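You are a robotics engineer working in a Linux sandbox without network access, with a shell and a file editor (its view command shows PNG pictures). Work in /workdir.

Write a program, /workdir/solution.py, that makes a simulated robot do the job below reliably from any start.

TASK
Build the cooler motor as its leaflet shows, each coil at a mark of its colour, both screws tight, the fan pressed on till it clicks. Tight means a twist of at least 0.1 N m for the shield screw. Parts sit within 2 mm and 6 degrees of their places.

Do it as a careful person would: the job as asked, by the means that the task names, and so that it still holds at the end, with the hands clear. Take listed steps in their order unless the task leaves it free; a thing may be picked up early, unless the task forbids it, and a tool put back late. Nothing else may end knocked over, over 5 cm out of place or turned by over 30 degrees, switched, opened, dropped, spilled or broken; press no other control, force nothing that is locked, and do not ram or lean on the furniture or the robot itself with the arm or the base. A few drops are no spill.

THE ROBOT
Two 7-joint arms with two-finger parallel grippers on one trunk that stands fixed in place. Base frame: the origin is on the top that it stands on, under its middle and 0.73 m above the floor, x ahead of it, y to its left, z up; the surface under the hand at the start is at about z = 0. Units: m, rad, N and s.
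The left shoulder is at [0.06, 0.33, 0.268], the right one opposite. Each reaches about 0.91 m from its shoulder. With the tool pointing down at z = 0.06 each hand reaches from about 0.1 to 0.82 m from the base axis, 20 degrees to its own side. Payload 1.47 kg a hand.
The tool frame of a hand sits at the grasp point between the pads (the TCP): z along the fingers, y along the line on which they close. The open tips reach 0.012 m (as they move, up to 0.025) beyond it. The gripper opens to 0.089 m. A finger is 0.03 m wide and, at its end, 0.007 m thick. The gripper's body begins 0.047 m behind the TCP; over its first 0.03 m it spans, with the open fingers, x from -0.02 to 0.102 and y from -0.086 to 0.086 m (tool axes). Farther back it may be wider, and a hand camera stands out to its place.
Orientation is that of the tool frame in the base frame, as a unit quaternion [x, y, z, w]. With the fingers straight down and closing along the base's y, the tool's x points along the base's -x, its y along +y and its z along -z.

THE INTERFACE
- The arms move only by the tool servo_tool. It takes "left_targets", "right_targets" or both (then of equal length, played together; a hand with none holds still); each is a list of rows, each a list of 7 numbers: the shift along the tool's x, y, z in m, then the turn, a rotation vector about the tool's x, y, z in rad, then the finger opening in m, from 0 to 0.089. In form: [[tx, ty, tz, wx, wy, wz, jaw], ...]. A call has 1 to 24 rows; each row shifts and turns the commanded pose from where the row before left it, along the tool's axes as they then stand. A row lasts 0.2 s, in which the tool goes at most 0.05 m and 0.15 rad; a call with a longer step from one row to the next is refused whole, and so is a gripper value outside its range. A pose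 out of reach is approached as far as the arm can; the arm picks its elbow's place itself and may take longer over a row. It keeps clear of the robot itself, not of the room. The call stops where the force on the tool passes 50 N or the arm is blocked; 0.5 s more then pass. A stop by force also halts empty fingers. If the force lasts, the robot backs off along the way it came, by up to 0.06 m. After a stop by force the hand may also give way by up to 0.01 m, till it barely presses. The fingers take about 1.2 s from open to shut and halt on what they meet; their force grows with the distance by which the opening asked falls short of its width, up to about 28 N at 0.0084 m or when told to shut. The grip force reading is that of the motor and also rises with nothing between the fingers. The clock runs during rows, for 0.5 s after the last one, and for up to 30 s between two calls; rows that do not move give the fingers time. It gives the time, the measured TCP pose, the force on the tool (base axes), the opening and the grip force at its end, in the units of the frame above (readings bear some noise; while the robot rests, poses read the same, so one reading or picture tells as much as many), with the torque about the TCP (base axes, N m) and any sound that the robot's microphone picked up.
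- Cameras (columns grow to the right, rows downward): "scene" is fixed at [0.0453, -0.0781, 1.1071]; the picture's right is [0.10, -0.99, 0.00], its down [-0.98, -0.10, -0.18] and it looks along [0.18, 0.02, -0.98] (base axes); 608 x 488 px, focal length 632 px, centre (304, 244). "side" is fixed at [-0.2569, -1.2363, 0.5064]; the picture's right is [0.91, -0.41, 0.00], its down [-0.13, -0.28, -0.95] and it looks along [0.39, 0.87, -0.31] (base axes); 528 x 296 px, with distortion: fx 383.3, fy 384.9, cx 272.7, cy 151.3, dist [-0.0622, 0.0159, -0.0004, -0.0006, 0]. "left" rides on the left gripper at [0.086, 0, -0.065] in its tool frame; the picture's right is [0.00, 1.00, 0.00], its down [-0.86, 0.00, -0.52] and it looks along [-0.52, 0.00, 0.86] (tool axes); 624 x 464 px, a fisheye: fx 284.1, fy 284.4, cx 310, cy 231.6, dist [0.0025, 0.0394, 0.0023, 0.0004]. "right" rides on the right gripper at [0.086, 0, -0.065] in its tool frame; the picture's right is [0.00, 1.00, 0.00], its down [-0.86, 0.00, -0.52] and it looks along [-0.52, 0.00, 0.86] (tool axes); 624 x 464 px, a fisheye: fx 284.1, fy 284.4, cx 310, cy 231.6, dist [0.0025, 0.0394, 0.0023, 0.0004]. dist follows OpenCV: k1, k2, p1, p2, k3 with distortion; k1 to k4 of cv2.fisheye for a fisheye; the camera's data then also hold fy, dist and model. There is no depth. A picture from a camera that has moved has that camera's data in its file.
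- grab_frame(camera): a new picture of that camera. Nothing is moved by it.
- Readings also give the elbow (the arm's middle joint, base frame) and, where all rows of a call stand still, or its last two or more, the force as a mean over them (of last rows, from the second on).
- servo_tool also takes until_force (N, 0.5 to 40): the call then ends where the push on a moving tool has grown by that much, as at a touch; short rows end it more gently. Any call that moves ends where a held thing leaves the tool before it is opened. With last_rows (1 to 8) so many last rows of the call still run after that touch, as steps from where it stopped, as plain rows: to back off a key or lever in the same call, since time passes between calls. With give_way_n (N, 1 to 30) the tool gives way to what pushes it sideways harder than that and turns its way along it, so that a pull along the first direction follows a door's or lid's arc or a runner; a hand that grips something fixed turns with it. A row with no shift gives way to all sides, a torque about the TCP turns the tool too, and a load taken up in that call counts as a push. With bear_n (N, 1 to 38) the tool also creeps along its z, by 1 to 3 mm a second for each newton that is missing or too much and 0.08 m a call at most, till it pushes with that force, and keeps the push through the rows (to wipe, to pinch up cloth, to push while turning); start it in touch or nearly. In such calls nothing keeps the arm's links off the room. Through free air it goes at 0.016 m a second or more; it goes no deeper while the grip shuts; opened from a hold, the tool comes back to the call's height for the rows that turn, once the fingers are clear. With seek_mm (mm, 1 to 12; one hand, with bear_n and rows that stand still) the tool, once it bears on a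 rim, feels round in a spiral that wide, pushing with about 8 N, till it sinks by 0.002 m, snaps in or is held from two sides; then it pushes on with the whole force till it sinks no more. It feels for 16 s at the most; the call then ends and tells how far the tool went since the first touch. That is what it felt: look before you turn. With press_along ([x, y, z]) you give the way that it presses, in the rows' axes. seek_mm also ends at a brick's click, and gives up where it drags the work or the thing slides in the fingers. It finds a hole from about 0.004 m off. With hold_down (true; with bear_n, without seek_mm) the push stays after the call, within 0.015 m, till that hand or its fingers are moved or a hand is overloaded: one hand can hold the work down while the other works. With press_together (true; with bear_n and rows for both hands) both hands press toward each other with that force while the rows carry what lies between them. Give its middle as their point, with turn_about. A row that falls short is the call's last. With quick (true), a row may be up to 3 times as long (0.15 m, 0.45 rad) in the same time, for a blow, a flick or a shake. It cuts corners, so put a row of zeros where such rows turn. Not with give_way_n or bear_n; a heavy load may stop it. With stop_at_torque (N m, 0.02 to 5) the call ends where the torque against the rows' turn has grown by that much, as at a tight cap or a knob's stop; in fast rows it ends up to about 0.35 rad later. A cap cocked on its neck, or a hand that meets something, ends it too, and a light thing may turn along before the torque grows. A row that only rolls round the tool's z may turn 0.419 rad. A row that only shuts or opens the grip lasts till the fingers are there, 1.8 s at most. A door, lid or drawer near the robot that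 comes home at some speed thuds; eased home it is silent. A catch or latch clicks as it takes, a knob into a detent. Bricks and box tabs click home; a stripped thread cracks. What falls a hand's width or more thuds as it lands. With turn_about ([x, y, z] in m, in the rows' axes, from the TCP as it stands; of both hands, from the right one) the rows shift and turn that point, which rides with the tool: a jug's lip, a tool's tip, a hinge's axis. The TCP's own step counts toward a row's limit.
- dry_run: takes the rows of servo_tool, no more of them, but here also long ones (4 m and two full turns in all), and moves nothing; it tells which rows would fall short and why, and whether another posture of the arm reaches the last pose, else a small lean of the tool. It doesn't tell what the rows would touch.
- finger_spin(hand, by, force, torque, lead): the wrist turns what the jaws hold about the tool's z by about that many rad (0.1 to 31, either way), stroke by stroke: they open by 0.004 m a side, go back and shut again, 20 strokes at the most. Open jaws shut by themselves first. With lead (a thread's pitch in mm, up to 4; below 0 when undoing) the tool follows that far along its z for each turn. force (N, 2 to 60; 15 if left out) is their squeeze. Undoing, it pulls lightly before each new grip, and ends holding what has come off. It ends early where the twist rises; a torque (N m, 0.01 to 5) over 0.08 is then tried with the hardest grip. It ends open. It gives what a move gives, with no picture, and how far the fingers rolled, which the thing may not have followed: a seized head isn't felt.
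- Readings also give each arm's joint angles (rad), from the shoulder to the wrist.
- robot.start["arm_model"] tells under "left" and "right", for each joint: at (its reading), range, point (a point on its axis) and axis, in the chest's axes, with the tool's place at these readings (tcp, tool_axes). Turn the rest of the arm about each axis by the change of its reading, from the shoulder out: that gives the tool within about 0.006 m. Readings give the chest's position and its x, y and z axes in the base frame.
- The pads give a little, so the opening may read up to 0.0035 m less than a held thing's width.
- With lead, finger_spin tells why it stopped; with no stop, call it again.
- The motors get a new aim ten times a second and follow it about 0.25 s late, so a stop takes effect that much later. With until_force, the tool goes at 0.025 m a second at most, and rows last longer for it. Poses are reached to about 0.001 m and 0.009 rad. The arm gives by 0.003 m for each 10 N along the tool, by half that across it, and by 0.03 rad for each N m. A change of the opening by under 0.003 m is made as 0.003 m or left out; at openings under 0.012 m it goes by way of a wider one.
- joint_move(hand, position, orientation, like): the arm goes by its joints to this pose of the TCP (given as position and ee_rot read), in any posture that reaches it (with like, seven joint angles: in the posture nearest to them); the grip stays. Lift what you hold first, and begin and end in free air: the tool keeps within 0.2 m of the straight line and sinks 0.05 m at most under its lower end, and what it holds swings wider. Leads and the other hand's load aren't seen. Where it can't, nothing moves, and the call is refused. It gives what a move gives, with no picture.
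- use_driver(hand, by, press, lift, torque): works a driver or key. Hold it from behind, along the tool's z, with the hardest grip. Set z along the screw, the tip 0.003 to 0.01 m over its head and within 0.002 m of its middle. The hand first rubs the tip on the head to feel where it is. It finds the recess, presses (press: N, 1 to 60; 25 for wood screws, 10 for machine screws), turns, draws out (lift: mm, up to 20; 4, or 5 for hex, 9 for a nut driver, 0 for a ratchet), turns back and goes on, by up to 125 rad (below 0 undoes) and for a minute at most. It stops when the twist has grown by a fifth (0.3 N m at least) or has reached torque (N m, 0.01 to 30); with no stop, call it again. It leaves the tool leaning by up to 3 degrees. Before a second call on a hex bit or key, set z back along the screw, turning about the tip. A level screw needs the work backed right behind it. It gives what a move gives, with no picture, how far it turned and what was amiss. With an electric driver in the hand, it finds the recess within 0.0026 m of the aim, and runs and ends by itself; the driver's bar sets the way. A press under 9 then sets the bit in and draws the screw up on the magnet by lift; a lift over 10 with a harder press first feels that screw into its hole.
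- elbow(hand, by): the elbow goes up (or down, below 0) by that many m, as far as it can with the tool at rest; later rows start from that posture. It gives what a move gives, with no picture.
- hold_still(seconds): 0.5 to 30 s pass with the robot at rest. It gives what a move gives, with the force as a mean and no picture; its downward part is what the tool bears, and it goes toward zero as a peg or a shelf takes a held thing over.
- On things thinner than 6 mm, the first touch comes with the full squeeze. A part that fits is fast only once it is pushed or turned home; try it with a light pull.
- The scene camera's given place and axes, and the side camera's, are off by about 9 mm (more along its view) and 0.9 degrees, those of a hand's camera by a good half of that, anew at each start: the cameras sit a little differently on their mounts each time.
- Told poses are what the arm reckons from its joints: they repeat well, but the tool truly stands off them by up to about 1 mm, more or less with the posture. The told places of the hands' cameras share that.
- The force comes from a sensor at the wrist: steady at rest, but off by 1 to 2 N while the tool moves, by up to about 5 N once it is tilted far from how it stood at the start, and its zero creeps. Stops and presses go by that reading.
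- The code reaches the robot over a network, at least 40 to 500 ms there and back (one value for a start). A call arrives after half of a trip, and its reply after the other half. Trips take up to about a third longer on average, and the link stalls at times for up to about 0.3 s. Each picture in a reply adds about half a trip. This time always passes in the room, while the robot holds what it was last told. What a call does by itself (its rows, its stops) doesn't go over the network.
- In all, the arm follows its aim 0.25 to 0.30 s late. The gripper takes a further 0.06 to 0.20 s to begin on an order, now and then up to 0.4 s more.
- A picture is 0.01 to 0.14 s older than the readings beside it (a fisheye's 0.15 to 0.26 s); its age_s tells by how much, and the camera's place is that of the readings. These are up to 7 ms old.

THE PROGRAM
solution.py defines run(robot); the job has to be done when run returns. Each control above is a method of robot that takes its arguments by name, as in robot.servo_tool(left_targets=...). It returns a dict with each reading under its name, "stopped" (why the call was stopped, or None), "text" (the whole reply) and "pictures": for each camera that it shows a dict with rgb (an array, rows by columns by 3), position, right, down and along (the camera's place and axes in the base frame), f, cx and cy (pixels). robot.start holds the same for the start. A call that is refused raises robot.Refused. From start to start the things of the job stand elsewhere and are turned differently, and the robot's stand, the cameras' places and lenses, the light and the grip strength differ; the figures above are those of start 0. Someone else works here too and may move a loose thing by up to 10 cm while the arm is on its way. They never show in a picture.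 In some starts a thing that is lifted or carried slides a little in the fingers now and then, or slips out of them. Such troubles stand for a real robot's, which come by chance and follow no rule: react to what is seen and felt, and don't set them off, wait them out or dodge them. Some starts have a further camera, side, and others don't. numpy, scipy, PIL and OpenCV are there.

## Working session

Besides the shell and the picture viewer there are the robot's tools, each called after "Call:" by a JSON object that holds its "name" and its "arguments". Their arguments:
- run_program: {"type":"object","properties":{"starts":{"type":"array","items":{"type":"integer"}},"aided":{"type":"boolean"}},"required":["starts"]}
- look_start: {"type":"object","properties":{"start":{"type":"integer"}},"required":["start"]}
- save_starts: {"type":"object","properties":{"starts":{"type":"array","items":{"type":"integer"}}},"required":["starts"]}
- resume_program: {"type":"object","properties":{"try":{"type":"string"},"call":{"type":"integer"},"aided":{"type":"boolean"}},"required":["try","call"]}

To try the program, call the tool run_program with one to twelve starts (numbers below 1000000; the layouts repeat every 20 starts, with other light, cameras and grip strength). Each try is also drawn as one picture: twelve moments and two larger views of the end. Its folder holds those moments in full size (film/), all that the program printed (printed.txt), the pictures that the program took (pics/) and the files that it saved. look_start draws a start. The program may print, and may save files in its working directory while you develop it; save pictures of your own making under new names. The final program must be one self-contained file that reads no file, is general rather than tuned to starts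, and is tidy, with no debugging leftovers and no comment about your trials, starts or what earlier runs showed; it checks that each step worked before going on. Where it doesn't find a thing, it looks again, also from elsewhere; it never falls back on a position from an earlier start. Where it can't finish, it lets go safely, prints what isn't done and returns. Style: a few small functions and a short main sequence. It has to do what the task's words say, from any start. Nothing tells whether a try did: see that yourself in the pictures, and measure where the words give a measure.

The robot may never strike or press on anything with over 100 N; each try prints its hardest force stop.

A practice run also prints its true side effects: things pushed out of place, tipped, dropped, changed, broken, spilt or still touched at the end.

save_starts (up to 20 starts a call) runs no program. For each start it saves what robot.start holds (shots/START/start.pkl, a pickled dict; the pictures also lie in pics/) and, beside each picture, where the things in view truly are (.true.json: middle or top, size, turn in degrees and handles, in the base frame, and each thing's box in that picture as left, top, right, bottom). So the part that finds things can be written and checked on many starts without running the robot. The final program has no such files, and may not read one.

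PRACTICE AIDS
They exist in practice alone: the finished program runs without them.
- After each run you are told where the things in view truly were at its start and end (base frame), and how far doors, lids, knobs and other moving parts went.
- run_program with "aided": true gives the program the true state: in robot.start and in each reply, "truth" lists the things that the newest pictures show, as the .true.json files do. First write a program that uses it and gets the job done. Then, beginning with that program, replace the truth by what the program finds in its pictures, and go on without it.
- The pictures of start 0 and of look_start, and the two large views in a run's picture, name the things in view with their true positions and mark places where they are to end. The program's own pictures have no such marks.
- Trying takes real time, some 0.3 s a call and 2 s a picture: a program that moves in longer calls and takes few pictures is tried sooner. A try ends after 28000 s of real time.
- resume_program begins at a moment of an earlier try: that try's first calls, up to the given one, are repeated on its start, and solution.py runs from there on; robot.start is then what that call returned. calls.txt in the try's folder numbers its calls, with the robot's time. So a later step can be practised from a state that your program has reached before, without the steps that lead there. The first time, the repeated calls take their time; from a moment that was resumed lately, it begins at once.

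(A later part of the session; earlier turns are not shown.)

```bash
cd /workdir; cat src/f_moves.py
```

```text
# ---------------------------------------------------------------- getting about

SAFE_HEIGHT, FOREARM = 0.12, 0.055


def raised(tool, outline, height=SAFE_HEIGHT):
    """The pose, lifted till the outline is that high."""
    return shift(z=max(height - (outline @ tool[2, :3]).min() - tool[2, 3], 0)) @ tool


def forearm_room(bench, arm, postures):
    """How far the forearm's middle keeps off the tall things in these postures, up to what it needs."""
    pivots = arm.chain(np.array(postures))[1]
    line = np.linspace(pivots[:, 3], pivots[:, 4], 10).reshape(-1, 3)
    return min(clearance(thing.kind.solids, thing.at, line, FOREARM) for thing in bench.of(LEAFLET) + bench.stands[:1])


def leeway(bench, arm, tools, gap):
    """For each pose: how far it keeps outside of what the robot forbids round the columns of its arms."""
    def distance(points, base):
        places = tools[:, :2, :3] @ np.transpose(points) + tools[:, :2, 3:]
        return np.linalg.norm(places - base[:2, None], axis=1).min(1)
    pads = [(-0.004, side * (gap / 2 + 0.003), 0.003) for side in (1, -1)]
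    body = [(0, 0, 0), (0.07, 0, -0.08), (0, 0, -0.25)]
    return np.minimum(distance(pads, arm.base + (0.016, 0, 0)) - 0.08, distance(body, bench.other(arm).base) - 0.215)


def best_tool(bench, arm, tools, gap, load=(), but=None, extra=0.0, margin=0.0003):
    """(cost, index) of the handiest of these poses that the arm reaches from above, its fingers `gap` apart,
    carrying the points `load`, and with that margin between the hand and all things."""
    tools, hand = np.array(tools), gripper_skin(round(gap / MM))
    outline, spare = np.array([*hand, *load]), leeway(bench, arm, tools, gap)
    lowest = (hand @ tools[:, 2, :3].T).min(0) + tools[:, 2, 3]
    usable = np.flatnonzero((tools[:, 2, 2] < -0.5) & (np.abs(tools[:, 2, 1]) < 0.24) & (lowest > -0.0015) & (spare > 0))
    best = np.inf, None
    if not len(usable):
        return best
    angles, costs = arm.postures([*tools[usable], *(raised(tool, outline) for tool in tools[usable])])
    low, high = np.split(angles, 2)
    costs = costs.reshape(2, -1).sum(0) + (extra + 10 * np.abs(tools[:, 2, 1]) + 300 * np.maximum(0.008 - spare, 0))[usable]
    costs[np.abs(low - high).max(1) > 1.5] = np.inf
    for row in np.argsort(costs):
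        if costs[row] >= best[0]:
            break
        room = bench.room(tools[usable[row]], hand, but)
        if room > margin and forearm_room(bench, arm, [low[row], high[row]]) >= FOREARM:
            best = min(best, (costs[row] + 0.004 / (room + 0.001), usable[row]))
    return best


def way_is_free(bench, arm, stops):
    """Whether the arm keeps clear of all things, or as clear as at its ends, as the joints go evenly through these postures."""
    outline, ends = arm.outline()[::3], np.array(stops)[[0, -1]]
    margin = min(0.012, *(bench.room(tool, outline, arm.held) - 0.002 for tool in arm.chain(ends)[0]))
    postures = np.concatenate([np.linspace(a, b, 14)[1:-1] for a, b in zip(stops, stops[1:])])
    return forearm_room(bench, arm, postures) > forearm_room(bench, arm, ends) - 0.005 and all(
        carried(tool, outline)[:, 2].min() > 0.05 and bench.room(tool, outline, arm.held) > margin
        for tool in arm.chain(postures)[0])


def lift(arm, height=SAFE_HEIGHT):
    way = raised(arm.aim, arm.outline(), height)[2, 3] - arm.aim[2, 3]
    if way > 0.003:
        arm.rise(way)


def leap(bench, arm, tool):
    """Takes the hand to a pose by the joints, if need be by way of a higher one; False if there is no such way."""
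    for share, height in ((None, 0), (1, 0.17), (0.85, 0.22), (0.7, 0.3), (1.2, 0.3)):
        tools = [tool]
        if share:
            middle = arm.chain((arm.angles + arm.postures(tools)[0]) / 2)[0][0]
            middle[:2, 3] = arm.base[:2] + share * (middle[:2, 3] - arm.base[:2])
            tools.insert(0, raised(middle, arm.outline(), height))
        angles, costs = arm.postures(tools)
        if np.isfinite(costs).all() and way_is_free(bench, arm, [arm.angles, *angles]) and all(map(arm.jump, tools, angles)):
            return True
    return False


def gate(bench, arm, tool):
    """A roomier pose from which a straight way leads to this one, or else the pose itself."""
    for x, y in ((0.32, 0.6), (0.36, 1), (0.3, 0), (0.2, 1.7), (0, 1.7)):
        way = np.array([x, y * arm.base[1], 0.25]) - tool[:3, 3]
        tools = np.array([shift(*share * way * min(1, 0.18 / length(way))) @ tool for share in (0, 0.33, 0.67, 1)])
        angles, costs = arm.postures(tools)
        if (np.isfinite(costs).all() and np.abs(np.diff(angles, axis=0)).max() < 1 and way_is_free(bench, arm, angles)
                and leeway(bench, arm, tools[1:], arm.gap).min() > 0):
            return tools[-1]
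    return tool


def swing(bench, arm, tool):
    """Lifts the hand and takes it to a pose in free air. Out of a tight spot, and into one, it goes in a straight line."""
    lift(arm)
    if leap(bench, arm, tool):
        return
    for height in (SAFE_HEIGHT, 0.25):
        lift(arm, height)
        arm.feel(gate(bench, arm, arm.aim), force=None, pace=0.025)
        if leap(bench, arm, tool):
            return
        if leap(bench, arm, gate(bench, arm, tool)):
            return arm.slide(tool)
    raise Trouble(f"the {arm.side} arm finds no way")


def park(bench, arm):
    """Takes the hand high up and out to its own side."""
    if not arm.parked:
        y = min(1.7 * arm.base[1], bench.area[1][1] + 0.05)
        swing(bench, arm, tool_down((0.32 if abs(y) < 0.5 else 0.24, y, 0.42), np.sign(y) * 30))
        arm.parked = True


def travel(bench, arm, tool):
    park(bench, bench.other(arm))
    swing(bench, arm, tool)


def look_over(bench, arm, tool, place):
    """Takes the hand above a pose, its camera as nearly over the place as still shows it; gives the view."""
    def shown(tool):
        camera = tool @ arm.mount
        rays = unit(place + level_shifts(0.005, 2) - camera[:3, 3])
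        return (rays @ camera[:3, 2]).mean() > 0.84 and cast(gripper(round(arm.gap / MM))[:-1], tool, camera[:3, 3], rays)[1].max() < 0

    outline = arm.outline()
    high = raised(tool, outline, max(SAFE_HEIGHT, place[2] + 0.05))
    aside = (place - (high @ arm.mount)[:3, 3]) * (1, 1, 0)
    tools = np.array([shift(*aside * share) @ high @ shift(y=side) for side in (0, -0.02, 0.02) for share in (1, 0.7, 0.4, 0.2, 0)])
    (angles, costs), (plain, cost) = arm.postures(tools), arm.postures([high])
    good = (costs < cost + 0.5) & (np.abs(angles - plain).max(1) < 1) & (leeway(bench, arm, tools, arm.gap) > 0.004)
    travel(bench, arm, next((tool for tool, posture in zip(tools[good], angles[good]) if shown(tool) and bench.room(
        tool, outline, arm.held) > 0.015 and forearm_room(bench, arm, [posture]) >= FOREARM), high))
    return bench.look(arm)


def come_down(arm, tool):
    """Goes level to above the pose and warily down to it."""
    arm.slide(shift(z=max(arm.aim[2, 3] - tool[2, 3], 0)) @ tool)
    arm.slide(tool, force=5)


def viewpoints(arm, place, distance, pitches):
    """Tool poses from which the camera looks at the place."""
    ahead = carried(arm.mount, (0, 0, distance))
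    tools = [tool_down((0, 0, 0), angle, pitch) for pitch in pitches for angle in turns(30)]
    return [shift(*(place - carried(tool, ahead))) @ tool for tool in tools]


def look_at(bench, places, distance):
    """Views of these places, each by the arm that gets there best."""
    hand, rounds, views = gripper_skin(round(OPEN / MM)), [], []
    for place in places:
        options = []
        for arm in bench.arms:
            if not arm.held:
                tools = [raised(tool, hand) for tool in viewpoints(arm, place, distance, (22, 5, 40))]
                cost, index = best_tool(bench, arm, tools, OPEN, extra=np.repeat((0, 1, 1), 12), margin=0.025)
                options.append((cost + 0.3 * arm.parked + length(place - arm.base), arm, tools[index or 0]))
        rounds.append(min(options, key=lambda option: option[0]))
    for cost, arm, tool in sorted(rounds, key=lambda option: (option[1].parked, option[1].side)):
        if np.isfinite(cost):
            arm.grip(OPEN)
            try:
                travel(bench, arm, tool)
            except Trouble:
                continue
            views.append(bench.look(arm))
    return views


def grid(area, spacing):
    """Places that cover the area, row after row."""
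    xs, ys = (low + (high - low) * (np.arange(count) + 0.5) / count
              for low, high in area for count in [round((high - low) / spacing)])
    return [np.array([x, y, 0.0]) for row, y in enumerate(ys) for x in xs[::-1 if row % 2 else 1]]


def calibrate(bench, arm):
    """Finds how the hand's camera truly sits, from the housing's marks seen from several sides."""
    housing, hand = bench.part(HOUSING), arm.outline()
    marks = [(turn("z", angle) @ shift(MARK_RADIUS, 0, 0.0212))[:3, 3] for angle in turns(45)]
    tools = [tool @ shift(y=aside) for distance in (0.2, 0.27) for aside in (0, 0.04, -0.04)
             for tool in viewpoints(arm, housing.place, distance, (0, 20, 35))]
    angles, costs = arm.postures(tools)
    usable = [index for index in np.flatnonzero((costs < costs.min() + 1.5) & (leeway(bench, arm, np.array(tools), OPEN) > 0))
              if carried(tools[index], hand)[:, 2].min() > 0.11 and bench.room(tools[index], hand[::4]) > 0.025]
    traits = np.array([[*carried(inverse(tools[index]), housing.place) / 0.1, *tools[index][:2, 1]] for index in usable])
    chosen = [0]
    for _ in range(5):
        chosen.append(np.linalg.norm(traits[:, None] - traits[chosen], axis=2).min(1).argmax())
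    views, seen = [], []
    for index in sorted((usable[number] for number in chosen), key=lambda index: angles[index, 6]):
        travel(bench, arm, tools[index])
        view = bench.look(arm)
        at = best_poses(HOUSING, [housing.at @ turn("z", angle) for angle in range(-12, 13, 4)], [view], 0.03)[0]
        for _ in range(2):
            at = refine(HOUSING, at, [view], (8, 8, 10, 1, 1, 4))[0]
        views.append(view)
        seen.append(view.project(carried(at, marks)))

    def errors(guess):
        arm.offset[:] = guess[:6]
        at = nudged(housing.at, np.r_[guess[6:8], 0, 0, 0, guess[8]])
        return np.r_[np.ravel([view.project(carried(at, marks)) for view in views]) - np.ravel(seen), 30 * guess[:6]]

    fit = least_squares(errors, np.zeros(9), loss="soft_l1", f_scale=0.5, x_scale=0.01)
    misfit = np.median(np.abs(errors(fit.x)))
    note("calibrated", arm.side, fit.x.round(4), round(misfit, 2), np.abs(errors(fit.x)[:-6]).reshape(len(views), -1).mean(1).round(2))
    housing.at = nudged(housing.at, np.r_[fit.x[6:8], 0, 0, 0, fit.x[8]])
    if misfit > 1:
        raise Trouble(f"the {arm.side} camera's pictures disagree")
    return views


def persist(action, bench, *arguments, tries=3):
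    """Repeats an action that runs into trouble, each time from a safe height."""
    for left in reversed(range(tries)):
        try:
            for arm in bench.arms:
                lift(arm)
            return action(bench, *arguments)
        except Trouble as trouble:
            print(f"{trouble}; trying again" if left else trouble)
            if not left:
                raise


def read_marks(bench, views):
    """Notes which of the housing's marks are red and which yellow."""
    for angle in turns(45):
        mark = (bench.motor @ turn("z", angle) @ shift(MARK_RADIUS, 0, MARK_HEIGHT))[None, None, :3, 3]
        kind = max(bench.marks, key=lambda kind: sum(view.votes(kind.key, view.pixels(mark)) for view in views))
        bench.marks[kind].append(angle)


def survey(bench):
    """Finds the housing, measures the cameras on it and looks over the bench around it."""
    views = [bench.look(arm, bench.robot.start) for arm in bench.arms]
    bench.place_leaflet(views)
    bench.search([HOUSING], views, bench.area)
    if not bench.of(HOUSING):
        views = look_at(bench, grid(((0.2, 0.5), bench.area[1]), 0.3), 0.35)
        bench.place_leaflet(views)
        bench.search([HOUSING], views, bench.area)
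    if not bench.of(HOUSING):
        raise Trouble("the housing is not to be seen")
    housing = bench.of(HOUSING)[0]
    housing.fitted = True
    bench.area = (-0.02, housing.place[0] + 0.3), (housing.place[1] - 0.56, housing.place[1] + 0.56)
    close = [view for arm in bench.arms for view in persist(calibrate, bench, arm)]
    read_marks(bench, close)
    bench.place_leaflet(views + close)
    views = close + look_at(bench, grid(bench.area, 0.23), 0.28)
    bench.place_leaflet(views)
    bench.search(KINDS, views, bench.area)


def find(bench, kind):
    """The loose things of a kind. Looks for what has gone from its place, in ever wider rounds."""
    for gone in [thing for thing in bench.things if not thing.score]:
        bench.things.remove(gone)
        known, middle = len(bench.things), gone.place * (1, 1, 0)
        for reach, spacing in ((0.1, 0.1), (0.22, 0.15)):
            if len(bench.things) == known:
                views = look_at(bench, grid(square(middle, reach), spacing), 0.24)
                bench.search([gone.kind], views, square(middle, reach + 0.08), on_top=True)
        for thing in bench.things[known:]:
            thing.tried = gone.tried
    for spacing, distance in ((0.23, 0.3), (0.16, 0.22)):
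        if all(thing.fitted for thing in bench.of(kind)):
            bench.search(KINDS, look_at(bench, grid(bench.area, spacing), distance), bench.area, on_top=spacing < 0.2)
    loose = [thing for thing in bench.of(kind) if not thing.fitted]
    if not loose:
        bench.mistakes.clear()
        raise Trouble(f"no {kind.name} is to be seen")
    return loose
```

```bash
cd /workdir; cat src/g_handling.py src/h_fitting.py
```

```text
# ---------------------------------------------------------------- taking things and laying them down

def holds(height, width, depth, headings=(0,), leans=(0,), offsets=(0,), cost=0.0, frame=UPRIGHT, spare=SPARE):
    """Ways to pinch a thing at a height on its axis; that point lies `depth` behind the fingertips and
    one of the `offsets` beside the pads' middle (mm, degrees)."""
    return [Hold(frame @ shift(z=height * MM) @ turn("z", angle) @ turn("x", 180) @ turn("y", lean)
                 @ shift(offset * MM, 0, depth * MM - finger_reach(width * MM)), width * MM,
                 cost + min(abs(lean), 45) / 18 + abs(offset) / 14, min(width * MM + spare, OPEN))
            for angle, lean, offset in product(headings, leans, offsets)]


def corner_holds(height, width, headings=(0,)):
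    """Holds by the lower corner of leaning fingers, or by the edge of upright ones."""
    return [hold for side, cost in ((1, 0.4), (-1, 0.9))
            for hold in holds(height, width, 2.5, headings, side * np.array((0, 12, 24, 35, 46)), [side * 11], cost)]


def far_holds(height, width):
    """Holds that get at a ring close to the arm's own column, which wide open fingers come nearer to."""
    return holds(height, width, 1, (0, 7), [-35], [-8.5], 1.5, spare=OPEN)


ANY_LEAN, ANY_OFFSET = (-90, -65, -45, -33, -20, 0, 20, 33, 45, 65, 90), (0, -11, 11)
COIL_HOLDS = holds(16.5, 16.8, 3.4, (90, 270), frame=shift(x=-0.0011))
HOLDS = {  # these serve to fit the thing
    WASHER: holds(0, 26, 3.5) + corner_holds(0, 26) + holds(0, 26, 1.2, cost=2),
    BEARING: holds(2, 26, 3.5) + corner_holds(2.5, 26),
    RED_COIL: COIL_HOLDS, YELLOW_COIL: COIL_HOLDS,
    ROTOR: holds(13, 10, 6, leans=range(-45, 46, 15)) + holds(36, 8, 3, leans=both(45), cost=2),
    SPACER: holds(0, 16, 3.5) + corner_holds(1.5, 16),
    SHIELD: holds(10, 38, 3, turns(20, 180)) + corner_holds(11.5, 38, turns(60, 180)),
    SCREW: holds(10, 11, 3.3, leans=[-31], offsets=[11.3]),
    SLINGER: holds(0, 26, 2) + corner_holds(2, 26),
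    FAN: holds(6, 24, 5, (0, 30)) + corner_holds(6, 24),
    DRIVER: holds(-14, 27.5, 10, leans=[90])}
COIL_SHIFTS = (holds(3, 26, 6, (90, 270), ANY_LEAN) + holds(3, 26, 6, (0, 180), ANY_LEAN, cost=1)
               + holds(0, 26, 3, turns(90), (-57, -33, 33, 57), both(10), cost=0.5)
               + holds(0, 40, 3, (0, 180), range(-135, 136, 15), cost=2, frame=turn("x", 90)))
SHIFTING_HOLDS = {  # these serve only to move it to a better spot
    RED_COIL: COIL_SHIFTS, YELLOW_COIL: COIL_SHIFTS,
    ROTOR: (holds(-20, 44, 8, leans=(-120, -90, -62, 62, 90, 120), cost=0.5)
            + holds(13, 10, 6, leans=(-90, -62, 62, 90), cost=1)),
    BEARING: far_holds(1.5, 26), SPACER: far_holds(1, 16), SLINGER: far_holds(2.3, 26),
    SCREW: (holds(10, 11, 4, leans=both(81), offsets=ANY_OFFSET)
            + holds(10, 11, 3, leans=(-111, -51, 51, 111), offsets=both(11), cost=0.5)
            + holds(-4, 6, 2.5, leans=(-135, -81, 81, 135), offsets=both(11), cost=1.5)
            + holds(0, 24, 2, (0, 180), offsets=ANY_OFFSET, cost=3, frame=turn("x", 90))),
    DRIVER: holds(-14, 27.5, 10, leans=[-90]) + holds(-14, 27.5, 4, leans=(-115, -65, 65, 115), cost=2)}


def handiest(bench, arm, thing, poses, hold):
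    """(cost, pose): the one of these poses of the thing, or of their twins, at which the arm best has that hold."""
    poses = [at @ twin for at in poses for twin in thing.kind.twins]
    tools = [at @ hold.tool for at in poses]
    again = [sum(np.abs(tool - tried).max() < 0.3 for tried in thing.tried) for tool in tools]
    load = carried(inverse(hold.tool), thing.kind.corners)
    cost, index = best_tool(bench, arm, tools, hold.opening, load, thing, extra=0.7 * np.array(again) ** 2)
    return cost, poses[index or 0]


def best_move(bench, thing, start, goals, choice):
    """(arm, hold, the twin of `start` to which the hold refers) for taking the thing to one of its goals,
    which are listed by arm; None if none of the holds in `choice` will do."""
    least, move = np.inf, None
    for hold, arm in product(sorted(choice, key=lambda hold: hold.cost), goals):
        if hold.cost + 0.3 < least:
            cost, twin = handiest(bench, arm, thing, [start], hold)
            cost += hold.cost + 0.2 * arm.parked
            if cost < least:
                cost += handiest(bench, arm, thing, goals[arm], hold)[0]
            if cost < least:
                least, move = cost, (arm, hold, twin)
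    note("move", thing.kind.name, round(least, 1), move and (move[0].side, round(move[1].cost, 1)))
    return move


def where_to(bench, arm, poses):
    """The handiest of these poses for the held thing; None if the arm has it at none of them."""
    cost, at = handiest(bench, arm, arm.held, poses, arm.hold())
    return at if np.isfinite(cost) else None


def track_held(arm, view, freedom=None):
    """Corrects the held thing's pose in the tool: it may have slid, and the driver may have swung between the pads."""
    freedom = freedom or ((0.3, 0.5, 1.5, 1, 3, 1) if arm.held.kind is DRIVER else (0.05, 0.4, 1, 0.3, 0.05, 1))
    at = refine(arm.held.kind, view.tool @ arm.grasp, [arm.unmasked(view)], freedom, axes=view.tool[:3, :3])[0]
    note("held", arm.held.kind.name, (step_between(arm.grasp, inverse(view.tool) @ at) * (1e3, 1e3, 1e3, 57, 57, 57)).round(1))
    arm.held.at, arm.grasp = at, inverse(view.tool) @ at


def close_on(arm, thing, hold):
    arm.grip(0)
    note("gap", round(arm.gap * 1e3, 1), hold.width * 1e3)
    if not hold.width - 0.0045 < arm.gap < hold.width + 0.002:
        arm.grip(max(arm.gap, hold.width) + SPARE)
        raise Trouble(f"the fingers did not close on the {thing.kind.name} as they should")
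    arm.held, arm.grasp = thing, inverse(hold.tool)
    arm.grasp[[0, 2], 3] = carried(inverse(arm.tool), thing.place)[[0, 2]]


def pick(bench, thing, arm, hold, twin):
    thing.at = twin
    thing.tried += (twin @ hold.tool,)
    arm.grip(hold.opening)
    views = [look_over(bench, arm, thing.at @ hold.tool, thing.place)]
    bench.confirm(thing, views)
    come_down(arm, raised(thing.at @ hold.tool, arm.outline(), thing.top + 0.02))
    bench.confirm(thing, views + [bench.look(arm)])
    tool = thing.at @ hold.tool
    if bench.room(tool, arm.outline(), thing) < 0:
        raise Trouble(f"there is no room for the fingers at the {thing.kind.name}")
    arm.slide(raised(tool, arm.outline(), thing.top + 0.008), force=4)
    if arm.feel(tool, pace=0.002) > 0.0025:
        raise Trouble(f"the fingers met something at the {thing.kind.name}")
    close_on(arm, thing, hold)
    lift(arm)


def lay_down(bench, arm, at):
    """Sets the held thing on the bench in that pose."""
    thing = arm.held
    travel(bench, arm, raised(at @ inverse(arm.grasp), arm.outline()))
    track_held(arm, bench.look(arm))
    tool = at @ inverse(arm.grasp)
    arm.slide(raised(tool, arm.outline(), 0.06))
    arm.feel(shift(z=0.012) @ tool, pace=0.004)
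    arm.feel(shift(z=-0.006) @ tool)
    if thing.kind.foot(thing.at) > 0.008:
        bench.stands.append(Thing(thing.kind, at, 1))
        raise Trouble(f"something is in the way of the {thing.kind.name}")
    arm.release()
    thing.at, thing.tried = at, ()
    lift(arm)


def free_poses(bench, thing, stance):
    """Spot by spot, the poses in which the thing would rest with room all round; first where both arms reach."""
    points = skin(thing.kind.solids, 0.015)
    for spot in sorted(grid(((0.15, 0.51), (-0.36, 0.36)), 0.06), key=lambda spot: length(spot - (0.33, 0, 0))):
        choice = thing.kind.poses(spot, 0, stance)
        poses = [at for at in choice[::len(choice) // 13 + 1] if bench.room(at, points, thing) > 0.028]
        if poses:
            yield poses


def set_aside(bench, arm):
    for stance in range(len(arm.held.kind.stances)):
        for poses in free_poses(bench, arm.held, stance):
            at = where_to(bench, arm, poses)
            if at is not None:
                return lay_down(bench, arm, at)
    raise Trouble(f"there is no spot for the {arm.held.kind.name}")


def way_aside(bench, thing, goals=None):
    """(move, poses) that take a thing to a free spot, if possible so that one more move takes it to a goal,
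    or at least sets it upright."""
    kind, choice = thing.kind, HOLDS[thing.kind] + SHIFTING_HOLDS.get(thing.kind, [])

    def ready(at):
        return not goals or best_move(bench, thing, at, goals, HOLDS[kind])

    def rightable(at):
        return not goals or best_move(bench, thing, at, dict.fromkeys(bench.arms, kind.poses(at[:3, 3])[::2]), choice)

    for stance, helps in ((0, ready), (min(kind.stance_of(thing.at), ON_ITS_SIDE), rightable)):
        for poses in islice(free_poses(bench, thing, stance), 0, 12, 3):
            if best_move(bench, thing, thing.at, dict.fromkeys(bench.arms, poses), choice):
                poses = list(filter(helps, poses))
                move = poses and best_move(bench, thing, thing.at, dict.fromkeys(bench.arms, poses), choice)
                if move:
                    return move, poses
    return None


def hindrance(bench, place, way, but):
    """The loose thing near a place without which `way()` gives a way, if there is one."""
    for other in sorted(bench.near(place, 0.15, but), key=lambda other: length(other.place - place)):
        if other.kind in HOLDS and not other.fitted:
            score, other.score = other.score, 0.0
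            found, other.score = way(), score
            if found:
                return other
    return None


def shift_over(bench, thing, goals):
    """Moves a thing to a better spot, or else what keeps the hands from it or from its goals."""
    def placeable():
        return any(np.isfinite(handiest(bench, arm, thing, goals[arm], hold)[0]) for arm in goals for hold in HOLDS[thing.kind])

    if placeable():
        moved, way = thing, way_aside(bench, thing, goals) or way_aside(bench, thing)
        if not way:
            moved = hindrance(bench, thing.place, lambda: way_aside(bench, thing), thing)
    else:
        moved, way = hindrance(bench, next(iter(goals.values()))[0][:3, 3], placeable, thing), None
    way = way or moved and way_aside(bench, moved)
    if not way:
        bench.lose(moved or thing)
        raise Trouble(f"neither hand gets at the {thing.kind.name} or its place")
    (arm, hold, twin), poses = way
    pick(bench, moved, arm, hold, twin)
    at = where_to(bench, arm, poses)
    return set_aside(bench, arm) if at is None else lay_down(bench, arm, at)


def fetch(bench, kind, goals):
    """Takes a thing of that kind so that it can be brought to one of the goals; gives the arm that has it."""
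    things = sorted(find(bench, kind), key=lambda thing: 0.1 * len(thing.tried) - bench.merit(thing))
    for _ in range(4):
        for thing in things:
            move = best_move(bench, thing, thing.at, goals, HOLDS[kind])
            if move:
                pick(bench, thing, *move)
                return move[0]
        shift_over(bench, things[0], goals)
    raise Trouble(f"the {kind.name} cannot be taken the right way")


def holder(bench):
    return next((arm for arm in bench.arms if arm.held), None)


# ---------------------------------------------------------------- fitting the parts

HARDEST_PUSH = 44  # N


@dataclass
class Step:
    """A part's place in the motor (mm): the height of its middle, the height at which fingertips `gap` apart rest on
    it, and how far above its seat it is let go."""
    kind: Kind
    height: float
    felt: float
    gap: float = 0
    drop: float = 0.5

    def seats(self, bench):
        """The part's free seats, in the motor's frame."""
        radius, angles = ((COIL_RADIUS, bench.marks[self.kind]) if self.kind in bench.marks else
                          (LUG_RADIUS, (90, 270)) if self.kind is SCREW else (0, [0]))
        seats = [turn("z", angle) @ shift(radius, 0, self.height * MM) for angle in angles]
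        fitted = [thing.place for thing in bench.of(self.kind) if thing.fitted]
        return [seat for seat in seats if all(length((bench.motor @ seat)[:3, 3] - place) > 0.01 for place in fitted)]


def motor_top(bench):
    return max(thing.top for thing in bench.things if thing.fitted)


def lower_in(arm, tool):
    """Lowers the held part till the tool is there, feeling round for the way where it sticks; True if it got there."""
    seeks = 2
    for force in (3, 3, 6, 6, 6, 6, 6):
        before = arm.tool[2, 3]
        arm.feel(shift(z=tool[2, 3] - 0.002 - arm.aim[2, 3]) @ arm.aim, force)
        left = arm.tool[2, 3] - tool[2, 3]
        note("left", round(left * 1e3, 1), ((arm.tool - tool)[:2, 3] * 1e3).round(1))
        stuck = arm.tool[2, 3] > before - 0.001
        if left < 0.0015 or stuck and seeks < 1 + (left < 0.003):
            break
        if stuck:
            reply, seeks = arm.bear(DOWN, 6, seek_mm=3), seeks - 1
            note("seek", reply["stopped"], ((arm.tool - tool)[:3, 3] * 1e3).round(1))
    return arm.tool[2, 3] < tool[2, 3] + 0.0045


def insert(bench, arm, step, seat):
    """Brings the held part over its seat, lowers it in and lets go."""
    def tool():
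        return shift(z=step.drop * MM) @ bench.motor @ seat @ inverse(arm.grasp)

    thing, views = arm.held, [look_over(bench, arm, tool(), bench.lead.place)]
    for gap in (0.012, 0.004):
        bench.track_motor(views)
        track_held(arm, views[-1])
        come_down(arm, raised(tool(), arm.outline(), motor_top(bench) + gap))
        views += [bench.look(arm)] if len(views) < 2 else []
    thing.tried += (tool(),)
    hold, arm.clicked, stuck = arm.hold(), False, False
    with suppress(Trouble):  # if the part slips out now, touch will tell whether it is in
        stuck = not lower_in(arm, tool())
    if stuck:
        lift(arm)
        if len(thing.tried) % 2:
            set_aside(bench, arm)
        raise Trouble(f"the {thing.kind.name} would not go in")
    if 0.0015 < apart(arm.tool, tool()) and step.kind is not SCREW:
        bench.move_motor(shift(*(arm.tool - tool())[:2, 3]))
    thing.at, thing.fitted, thing.score = bench.motor @ seat, True, 1.0
    bench.unchecked = arm, thing, hold
    arm.held = None
    arm.grip(hold.opening)


def snap_on(arm):
    """Presses down, harder and harder, till a click is heard."""
    idle = arm.push
    for _ in range(20):
        if arm.clicked or arm.push - idle > HARDEST_PUSH:
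            break
        arm.feel(shift(z=-0.002) @ arm.aim, force=None, pace=0.0007)
        note("push", round(arm.push - idle, 1), arm.clicked)


def press_home(bench, arm, step, place):
    """Presses on a part with the fingertips; gives how far it stands above its seat."""
    tool = tool_down((*place[:2], step.felt * MM + finger_reach(step.gap * MM)), heading(arm.aim[:3, 0]))
    clear = max(motor_top(bench), step.felt * MM) + 0.015
    lift(arm, clear)
    arm.slide(raised(tool, arm.outline(), clear))
    arm.grip(step.gap * MM)
    arm.feel(shift(z=0.008) @ tool, pace=0.003)
    for force, enough in ((3, 0.001), (8, 0.002), (16, 0.002), (3, 0.002)):
        arm.feel(shift(z=-0.004 - 0.0004 * force) @ tool, force, pace=0.0008)
        note("proud", round((arm.tool[2, 3] - tool[2, 3]) * 1e3, 1))
        if arm.tool[2, 3] < tool[2, 3] + enough or step.kind is FAN and force > 3:
            break
        if force > 10:
            arm.bear(DOWN, 10, seek_mm=1.5)  # a cocked part comes straight when it is wiggled
            arm.rise(0.004)
    if step.kind is FAN and abs(arm.tool[2, 3] - tool[2, 3]) < 0.005:
        snap_on(arm)
    proud = arm.tool[2, 3] - tool[2, 3]
    lift(arm, clear + 0.01)
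    return proud


def lugs_are_home(bench, arm, shield):
    arm.grip(0.05)
    at = bench.track(shield, [bench.look(arm)], (1.5, 1.5, 0.1, 0.01, 0.01, 3))
    return at is not None and length(step_between(shield.at, at)[3:]) < 0.045


def take_back(bench, arm, thing, hold, proud):
    """Takes a part that stands so far off its seat out of the motor again."""
    loose = Thing(thing.kind, shift(z=proud) @ thing.at, 1.0, tried=thing.tried)
    tool = loose.at @ hold.tool
    arm.grip(hold.opening)
    come_down(arm, raised(tool, arm.outline(), max(motor_top(bench), loose.top) + 0.004))
    arm.feel(tool)
    close_on(arm, loose, hold)
    lift(arm)
    bench.things[bench.things.index(thing)] = loose


def bring(bench, step):
    """Puts a part into one of its seats."""
    def goals():
        return [shift(z=step.drop * MM) @ bench.motor @ seat for seat in step.seats(bench)]

    arm = holder(bench) or fetch(bench, step.kind, dict.fromkeys(bench.arms, goals()))
    goal = where_to(bench, arm, goals()) if arm.held.kind is step.kind else None
    if goal is None:
        set_aside(bench, arm)
        raise Trouble(f"the {step.kind.name} has to be taken another way")
    insert(bench, arm, step, inverse(bench.motor) @ shift(z=-step.drop * MM) @ goal)


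def fit(bench, step):
    """Fits one part and checks by touch that it sits."""
    if bench.unchecked:
        arm, thing, hold = bench.unchecked
        bench.track_motor([look_over(bench, arm, thing.at @ hold.tool, bench.lead.place)])
    else:
        bring(bench, step)
        arm, thing, hold = bench.unchecked
    proud = press_home(bench, arm, step, thing.place)
    sits = arm.clicked if step.kind is FAN else -0.0025 < proud < 0.002
    sits = sits and (step.kind is not SHIELD or lugs_are_home(bench, arm, thing))
    if not sits and proud > -0.0025:
        take_back(bench, arm, thing, hold, proud)
    elif not sits:
        thing.score, thing.fitted = 0.0, False
    bench.unchecked = None
    if not sits:
        raise Trouble(f"the {step.kind.name} does not sit right ({proud / MM:.1f} mm high)")
```

```bash
cd /workdir; cat src/i_driving.py src/z_main.py xdev.py mk.sh lg.py
```

```text
# ---------------------------------------------------------------- the screwdriver

SIDE_HOLD, END_HOLD = HOLDS[DRIVER][0], holds(-60, 32, 13, leans=(180,))[0]
TIGHT_HEAD = 0.054


def meeting(arm):
    """The driver's pose for passing it between this arm, which has it from the side, and the other."""
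    side = np.sign(arm.base[1])
    return tool_down((0.33, side * 0.11, 0.22), side * 90, -45) @ inverse(SIDE_HOLD.tool)


def from_behind(arm):
    """Whether the arm holds the driver along its fingers."""
    return arm.grasp[2, 2] > 0.7


def hand_over(bench, giver):
    """Passes the driver to the other hand, which takes it from the side if the giver has it from behind, and back."""
    taker, thing, back = bench.other(giver), giver.held, from_behind(giver)
    at = meeting(taker if back else giver)
    behind = max((at @ twin @ END_HOLD.tool for twin in DRIVER.twins), key=lambda tool: tool[0, 0])
    given, taken = (behind, at @ SIDE_HOLD.tool)[::1 if back else -1]
    hold = SIDE_HOLD if back else END_HOLD
    travel(bench, giver, given)
    track_held(giver, bench.look(giver), (3, 3, 3, 3, 3, 0.01) if back else (2, 0.3, 2, 1, 4, 1))
    giver.slide(DRIVER.nearest_twin(at, thing.at) @ inverse(giver.grasp))
    taker.grip(hold.width + 0.025)
    swing(bench, taker, taken @ shift(z=-0.1))
    try:
        giver.rows([np.zeros(6)])
        taker.slide(taken, force=5)
        thing.at = taken @ inverse(hold.tool)
        close_on(taker, thing, hold)
    except Trouble:
        taker.slide(taken @ shift(z=-0.1))
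        raise
    giver.held = None
    giver.grip(0.06)
    giver.slide(giver.aim @ shift(z=-0.1))
    return taker


def tip_over(bench, arm, place, tip):
    """(cost, pose) of the handiest upright tool pose that has the point `tip` of the tool at that place."""
    tools = [tool_down(place, angle) @ shift(*-tip) for angle in turns(20)]
    cost, index = best_tool(bench, arm, tools, END_HOLD.width, [tip], arm.held)
    return cost, tools[index or 0]


def take_driver(bench):
    """Gets the driver into a hand that reaches both screws, held from behind; gives that arm."""
    arm = holder(bench)
    if arm and from_behind(arm):
        return arm
    tip = carried(inverse(END_HOLD.tool), TIP)
    costs = {arm: max(tip_over(bench, arm, screw.place, tip)[0] for screw in bench.of(SCREW)) for arm in bench.arms}
    goals = {giver: [meeting(giver)] for giver in bench.arms if costs[bench.other(giver)] < min(costs.values()) + 1.5}
    if not goals:
        raise Trouble("neither hand reaches the screws with the driver")
    if arm and (arm not in goals or where_to(bench, arm, goals[arm]) is None):
        set_aside(bench, arm)
    return hand_over(bench, holder(bench) or fetch(bench, DRIVER, goals))


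def tip_of(arm, tool):
    return carried(tool @ arm.grasp, TIP)


def sight_tip(arm, views):
    """Finds the driver's dark tip in pictures with different backgrounds: it swings between the pads as it works."""
    def darkness(view):
        def brightness(*spots):
            return np.mean([picked(image, view.pixels(carried(view.tool, tips + np.array(spot) * MM))) for spot in spots], 0)
        image = tints(view.rgb, view.wood)[2]
        beside = [brightness((0, y, -4), (0, y, -12)) for y in both(5.5)] + [brightness((-4, -1.5, 0), (-4, 1.5, 0), (-6, 0, 0))]
        return np.min(beside, axis=0) - brightness(*product([0], (-1, 0, 1), (-3, -6)))

    def point_at(tip):
        arm.grasp = pose(Rotation.align_vectors([tip - (0, 0, 0.012)], [(0, 0, 1)])[0].as_matrix(), tip) @ shift(*-TIP)

    x, y = np.meshgrid(np.arange(-0.03, 0.03, 0.0005), np.arange(-0.01, 0.01, 0.0005))
    tips = np.dstack([x, y, np.full(x.shape, tip_of(arm, np.eye(4))[2])])
    point_at(tips.reshape(-1, 3)[np.min([darkness(view) for view in views], axis=0).argmax()])
    fits = [inverse(view.tool) @ refine(BIT, view.tool @ arm.grasp @ shift(*TIP), [arm.unmasked(view)],
                                        (1, 1, 0.01, 0.3, 0.3, 0.01), axes=view.tool[:3, :3])[0] for view in views]
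    note("tip", (tip_of(arm, np.eye(4)) * 1e3).round(1), (np.array(fits)[:, :2, 3] * 1e3).round(1).tolist())
    point_at(np.mean(fits, axis=0)[:3, 3])


def gauge(bench, arm, screw):
    """Measures the driver in the hand: its length by touching the bench near the screw, its tip by sight."""
    spots = sorted(grid(square(screw.place, 0.16), 0.04), key=lambda spot: length(spot - screw.place))
    for spot in (spot for spot in spots if bench.room(shift(*spot), level_shifts(0.01, 3), arm.held) > 0.025):
        cost, tool = tip_over(bench, arm, spot, tip_of(arm, np.eye(4)))
        if cost < 4:
            break
    travel(bench, arm, raised(tool, arm.outline()))
    come_down(arm, shift(z=0.025) @ tool)
    if arm.feel(shift(z=-0.02) @ tool) < 0.002:
        raise Trouble("the driver's tip did not meet the bench")
    note("driver longer by", round(tip_of(arm, arm.tool)[2] * 1e3, 1))
    arm.grasp = shift(z=tip_of(arm, arm.tool)[2]) @ arm.grasp
    arm.rise(0.03)
    view = bench.look(arm)
    arm.slide(shift(0.008, 0.008, 0.01) @ arm.aim)
    sight_tip(arm, [view, bench.look(arm)])


def aim(bench, arm, screw):
    """Sets the driver's tip just over the screw's head; gives the height at which it touched the head."""
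    gauge(bench, arm, screw)
    tool = tip_over(bench, arm, screw.place, tip_of(arm, np.eye(4)))[1]
    views = [look_over(bench, arm, tool, bench.lead.place)]
    bench.track_motor(views)
    come_down(arm, shift(z=0.035) @ tool)
    views.append(bench.look(arm))
    bench.track_motor(views)
    for height in (0.02, 0.016):
        arm.slide(shift(*screw.place + (0, 0, height) - tip_of(arm, views[-1].tool)) @ arm.aim, force=3)
        views.append(bench.look(arm))
    if arm.feel(shift(*screw.place - tip_of(arm, views[-1].tool)) @ arm.aim) < 0.001:
        raise Trouble("the driver missed the screw")
    touched = tip_of(arm, arm.tool)[2]
    note("touched", (tip_of(arm, arm.tool) * 1e3).round(1), (screw.place * 1e3).round(1))
    arm.rise(0.007)
    return touched


def tighten(bench, screw):
    """Drives a screw till the twist has grown, and checks that its head is down."""
    arm = take_driver(bench)
    aim(bench, arm, screw)
    for _ in range(8):
        stop = arm.read(bench.robot.use_driver(hand=arm.side, by=100, press=10, lift=4, torque=0.2))["stopped"]
        arm.aim = arm.tool
        note("driven", stop)
        if stop:
            break
    if "twist has grown" not in (stop or ""):
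        raise Trouble(f"the screw is not tight yet ({stop})")
    if aim(bench, arm, screw) > TIGHT_HEAD + 0.001:
        raise Trouble("the screw's head is not down")


def return_driver(bench, home):
    """Lays the driver back where it lay."""
    poses = [shift(*aside) @ nudged(home, np.array([0, 0, 0, 0, 0, angle]))
             for aside in level_shifts(0.012, 2) for angle in (-0.15, 0, 0.15)]
    arm = holder(bench)
    if arm and from_behind(arm):
        arm = hand_over(bench, arm)
    if arm and where_to(bench, arm, poses) is None:
        set_aside(bench, arm)
    arm = holder(bench) or fetch(bench, DRIVER, dict.fromkeys(bench.arms, poses))
    at = where_to(bench, arm, poses)
    if at is None:
        raise Trouble("the driver has to be taken another way")
    lay_down(bench, arm, at)


# ---------------------------------------------------------------- the job

BEFORE_SCREWING = [Step(WASHER, 6, 9.4, drop=9.5), Step(BEARING, 11, 13.8, drop=1.2),
                   *[Step(kind, 30, 49.4, drop=7.5) for kind in (RED_COIL, YELLOW_COIL) for _ in range(4)],
                   Step(ROTOR, 49.2, 90.8), Step(SPACER, 48.5, 53.3, gap=13), Step(BEARING, 57, 61.3, gap=14),
                   Step(SHIELD, 55, 68.2, gap=18), Step(SCREW, 48, 59.3, drop=1.5), Step(SCREW, 48, 59.3, drop=1.5)]
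AFTER_SCREWING = [Step(SLINGER, 71, 74.1, gap=14), Step(FAN, 87, 96)]


def screw_down(bench):
    home = persist(find, bench, DRIVER)[0].at
    for screw in bench.of(SCREW):
        persist(tighten, bench, screw, tries=8)
    persist(return_driver, bench, home, tries=6)


def clear_away(bench):
    """Lays down what is still held and takes both hands out of the way."""
    for arm in bench.arms:
        if arm.held:
            set_aside(bench, arm)
    for arm in bench.arms:
        park(bench, arm)


def run(robot):
    bench = Bench(robot)
    jobs = ([("finding the parts", survey, 1, ())] + [(step.kind.name, fit, 8, [step]) for step in BEFORE_SCREWING]
            + [("tightening the screws", screw_down, 1, ())] + [(step.kind.name, fit, 8, [step]) for step in AFTER_SCREWING])
    with suppress(Trouble):
        while jobs:
            name, action, tries, arguments = jobs[0]
            note("=====", name)
            persist(action, bench, *arguments, tries=tries)
            jobs.pop(0)
    with suppress(Trouble):
        persist(clear_away, bench)
    print("Not done: " + ", ".join(job[0] for job in jobs) if jobs else "The motor is built.")


# ---- development harness
import pickle, time, os, copy, traceback, builtins
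np.set_printoptions(precision=4,suppress=True,linewidth=200)
LOG=open('log.txt','w'); SN=[]; RB=None
def note(*w): builtins.print(f'{RB.n:4d}',*w,file=LOG,flush=True)
class Stop(Exception): pass
TROUBLES=[]; MAXT=14
def print(*w):
    note('!!',*w); builtins.print(RB.n,*w); TROUBLES.append(w)
    if len(TROUBLES)>=MAXT or 'to be seen' in str(w[0]): raise Stop
class Proxy:
    def __init__(s,robot): s.r=robot; s.start=robot.start; s.Refused=robot.Refused; s.n=0; s.truth=robot.start.get('truth'); s.t=0
    def __getattr__(s,name):
        f=getattr(s.r,name)
        def g(**k):
            s.n+=1
            try: r=f(**k)
            except s.Refused as e: s.n-=1; note('REFUSED',name,k.get('hand'),np.round(k.get('position',0),3),np.round(k.get('orientation',0),2),np.round(k.get('like',0),2),str(e)[:150]); raise
            s.truth=r.get('truth',s.truth); s.t=r.get('t',s.t)
            x=[l[:150] for l in r['text'].split('\n') if l and not l.startswith(('t:','left_','right_','chest','truth','picture','stops so far')) and 'joints allow' not in l]
            if x and name!='grab_frame':
                h='left' if 'left_targets' in k or k.get('hand')=='left' else 'right'
                note('   .',name,h[0],x,np.round(r[h+'_ft_force'],1))
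            return r
        return g
def snap(view,kind,at,tag,n=160):
    p=Patch(view,at[:3,3],1.25*kind.radius+0.006,n); im=np.clip(255*(np.maximum(p.rgb,0)/255)**(1/1.4),0,255).astype(np.uint8)
    f=kind.regions[p.draw(kind.solids,at)[1]]; e=(f!=np.roll(f,1,0))|(f!=np.roll(f,1,1)); im[e]=(im[e]*0.55+np.array([0,255,0])*0.45)
    im[~p.free]=im[~p.free]*0.75+np.array([0,0,50]); im=np.ascontiguousarray(im[::-1,::-1]); cv2.putText(im,f'{RB.n} {tag}',(2,11),0,0.4,(255,255,0),1); SN.append(im)
KN={'washer':WASHER,'bearing':BEARING,'red pole':RED_COIL,'yellow pole':YELLOW_COIL,'rotor spacer':SPACER,'cage rotor':ROTOR,'motor shield':SHIELD,'shield screw':SCREW,'slinger':SLINGER,'fan':FAN,'screwdriver':DRIVER,'frame':HOUSING}
def tru(thing):
    c=[t for t in RB.truth or [] if next((k for n,k in KN.items() if n in t['name']),None) is thing.kind]
    if c:
        t=min(c,key=lambda t:length(thing.place-t['centre'])); note('      true-est',((t['centre']-thing.place)*1e3).round(1),'yaw',t['yaw'],round(heading(thing.at[:3,0])),'tilt',t['tilt'])
VIEWS=[]
def keep(view,tag,things=()):
    pic=dict(view.picture); pic['rgb']=cv2.imencode('.jpg',pic['rgb'],[1,97,cv2.IMWRITE_JPEG_SAMPLING_FACTOR,cv2.IMWRITE_JPEG_SAMPLING_FACTOR_444])[1]; VIEWS.append((RB.n,tag,pic,view.tool,view.offset.copy(),np.packbits(view.free>0),[(t.kind.name,t.at.copy(),t.score,t.fitted) for t in things]))
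def wrap():
    global track_held
    c,t,h,l=Bench.confirm,Bench.track,track_held,Bench.look
    def confirm(s,thing,views):
        try: c(s,thing,views)
        finally: snap(views[-1],thing.kind,thing.at,'conf'); tru(thing)
    def track(s,thing,views,fr):
        at=t(s,thing,views,fr); snap(views[-1],thing.kind,thing.at if at is None else at,'trk' if at is not None else 'LOST'); tru(thing); return at
    def held(arm,view,*a,**k):
        h(arm,view,*a,**k); snap(View(view.picture,view.tool,arm.gap,arm.offset),arm.held.kind,arm.held.at,'held'); tru(arm.held)
    def look(s,arm,reply=None):
        v=l(s,arm,reply)
        if KEEP: keep(v,arm.side,s.things)
        return v
    Bench.confirm,Bench.track,track_held,Bench.look=confirm,track,held,look
def save_state(B,jobs_done):
    st=dict(n=RB.n,done=jobs_done,things=[(t.kind.name,t.at,t.score,t.fitted,t.tried) for t in B.things],area=B.area,marks={k.name:v for k,v in B.marks.items()},
      arms=[{k:v for k,v in a.__dict__.items() if k not in('robot','held')} for a in B.arms],held=[a.held and B.things.index(a.held) for a in B.arms])
    STATES.append(copy.deepcopy(st))
def load_state(B,st):
    K={k.name:k for k in KINDS+(LEAFLET,)}; B.things=[Thing(K[n],*r) for n,*r in st['things']]; B.area=st['area']; B.marks={K[n]:v for n,v in st['marks'].items()}
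    for t in B.things: t.at=pose(Rotation.from_matrix(t.at[:3,:3]).as_matrix(),t.at[:3,3])
    for a,d,h in zip(B.arms,st['arms'],st['held']): a.__dict__.update(d); a.held=None if h is None else B.things[h]
    RB.n=st['n']
STATES=[]; RESUME=None; STOP=99; KEEP=True
real_run=run
def run(robot):
    global RB,persist,Bench
    RB=Proxy(robot); wrap(); p=persist; t0=time.time(); count=[0]; st=None
    if RESUME:
        d,k=RESUME; st=next(s for s in pickle.load(open(f'/workdir/runs/{d}/states.pkl','rb')) if s['done']==k)
        RB.start=pickle.load(open(f"/workdir/shots/{int(d.split('start')[1])%40}/start.pkl",'rb'))
    def top(action,bench,*a,**k):
        if action in (survey,fit,screw_down):
            i=count[0]; count[0]+=1
            if st and i<st['done']: return
            if st and i==st['done']: load_state(bench,st)
            save_state(bench,i); note('===== job',i,'t',RB.t,'real',round(time.time()-t0),'cpu',round(time.process_time()))
            if i>=STOP: raise Stop
        r=p(action,bench,*a,**k)
        if action is survey:
            for t in bench.things: note(t.kind.name,t.place,round(heading(t.at[:3,0])),round(t.at[2,2],2),round(t.score,2))
            note(bench.marks.values())
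        return r
    persist=top
    try: real_run(RB)
    except Stop: pass
    except Exception: builtins.print(traceback.format_exc()[-1500:])
    finally:
        pickle.dump(STATES,open('states.pkl','wb'))
        pickle.dump(VIEWS,open('views.pkl','wb'))
        for k in range(0,len(SN),63):
            part=SN[k:k+63]; part+=[np.zeros_like(SN[0])]*(-len(part)%9)
            cv2.imwrite(f'snap{k//63}.jpg',np.vstack([np.hstack(part[i:i+9]) for i in range(0,len(part),9)])[...,::-1])
        builtins.print('calls',RB.n,'t',RB.t,'real',round(time.time()-t0))
#!/bin/sh
# mk.sh ["python settings"]  -> development solution.py
cd /workdir; ./build.sh; cat lib.py xdev.py > solution.py; echo "$1" >> solution.py; python -m pyflakes solution.py 2>/dev/null | grep -v redefinition; python -c "import ast;ast.parse(open('solution.py').read())"
import sys,re
d=sys.argv[1]; a=int(sys.argv[2]) if len(sys.argv)>2 else 0; b=int(sys.argv[3]) if len(sys.argv)>3 else 9999; skip=sys.argv[4] if len(sys.argv)>4 else '^$'
last=None
for l in open(f'runs/{d}/log.txt'):
    try: n=int(l[:4])
    except: continue
    l=re.sub(r"'stops so far[^']*'(, )?",'',l)
    if re.search(r'\. \w+ \w \[\] ',l) or re.search('===== [a-z ]*$',l): continue
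    if not a<=n<=b or re.search(skip,l): continue
    l=re.sub(r'\["stopped in row (\d+) \(\w+ hand\): the force on the tool changed.*?"\]',r'touch@\1',l.rstrip()); l=re.sub(r' +',' ',l).replace('[ ','[').replace(' ]',']')
    if 'true-est' in l: print(' |',l.split('true-est')[1].strip(),end=''); continue
    l=l.replace('the commanded pose is now the measured one','').replace('(the readings are from after the stop)','').replace('np.float64','').replace(' hand): the force on the tool passed its limit at',')').replace('stopped in row','row').replace('it sank and bears again, or is held from two sides','sank')
    key=l.split(' ')[:4]
    if 'move' in key and key[:3]==last: continue
    last=key[:3]; print('\n'+l.strip()[:170],end='')
print()
```

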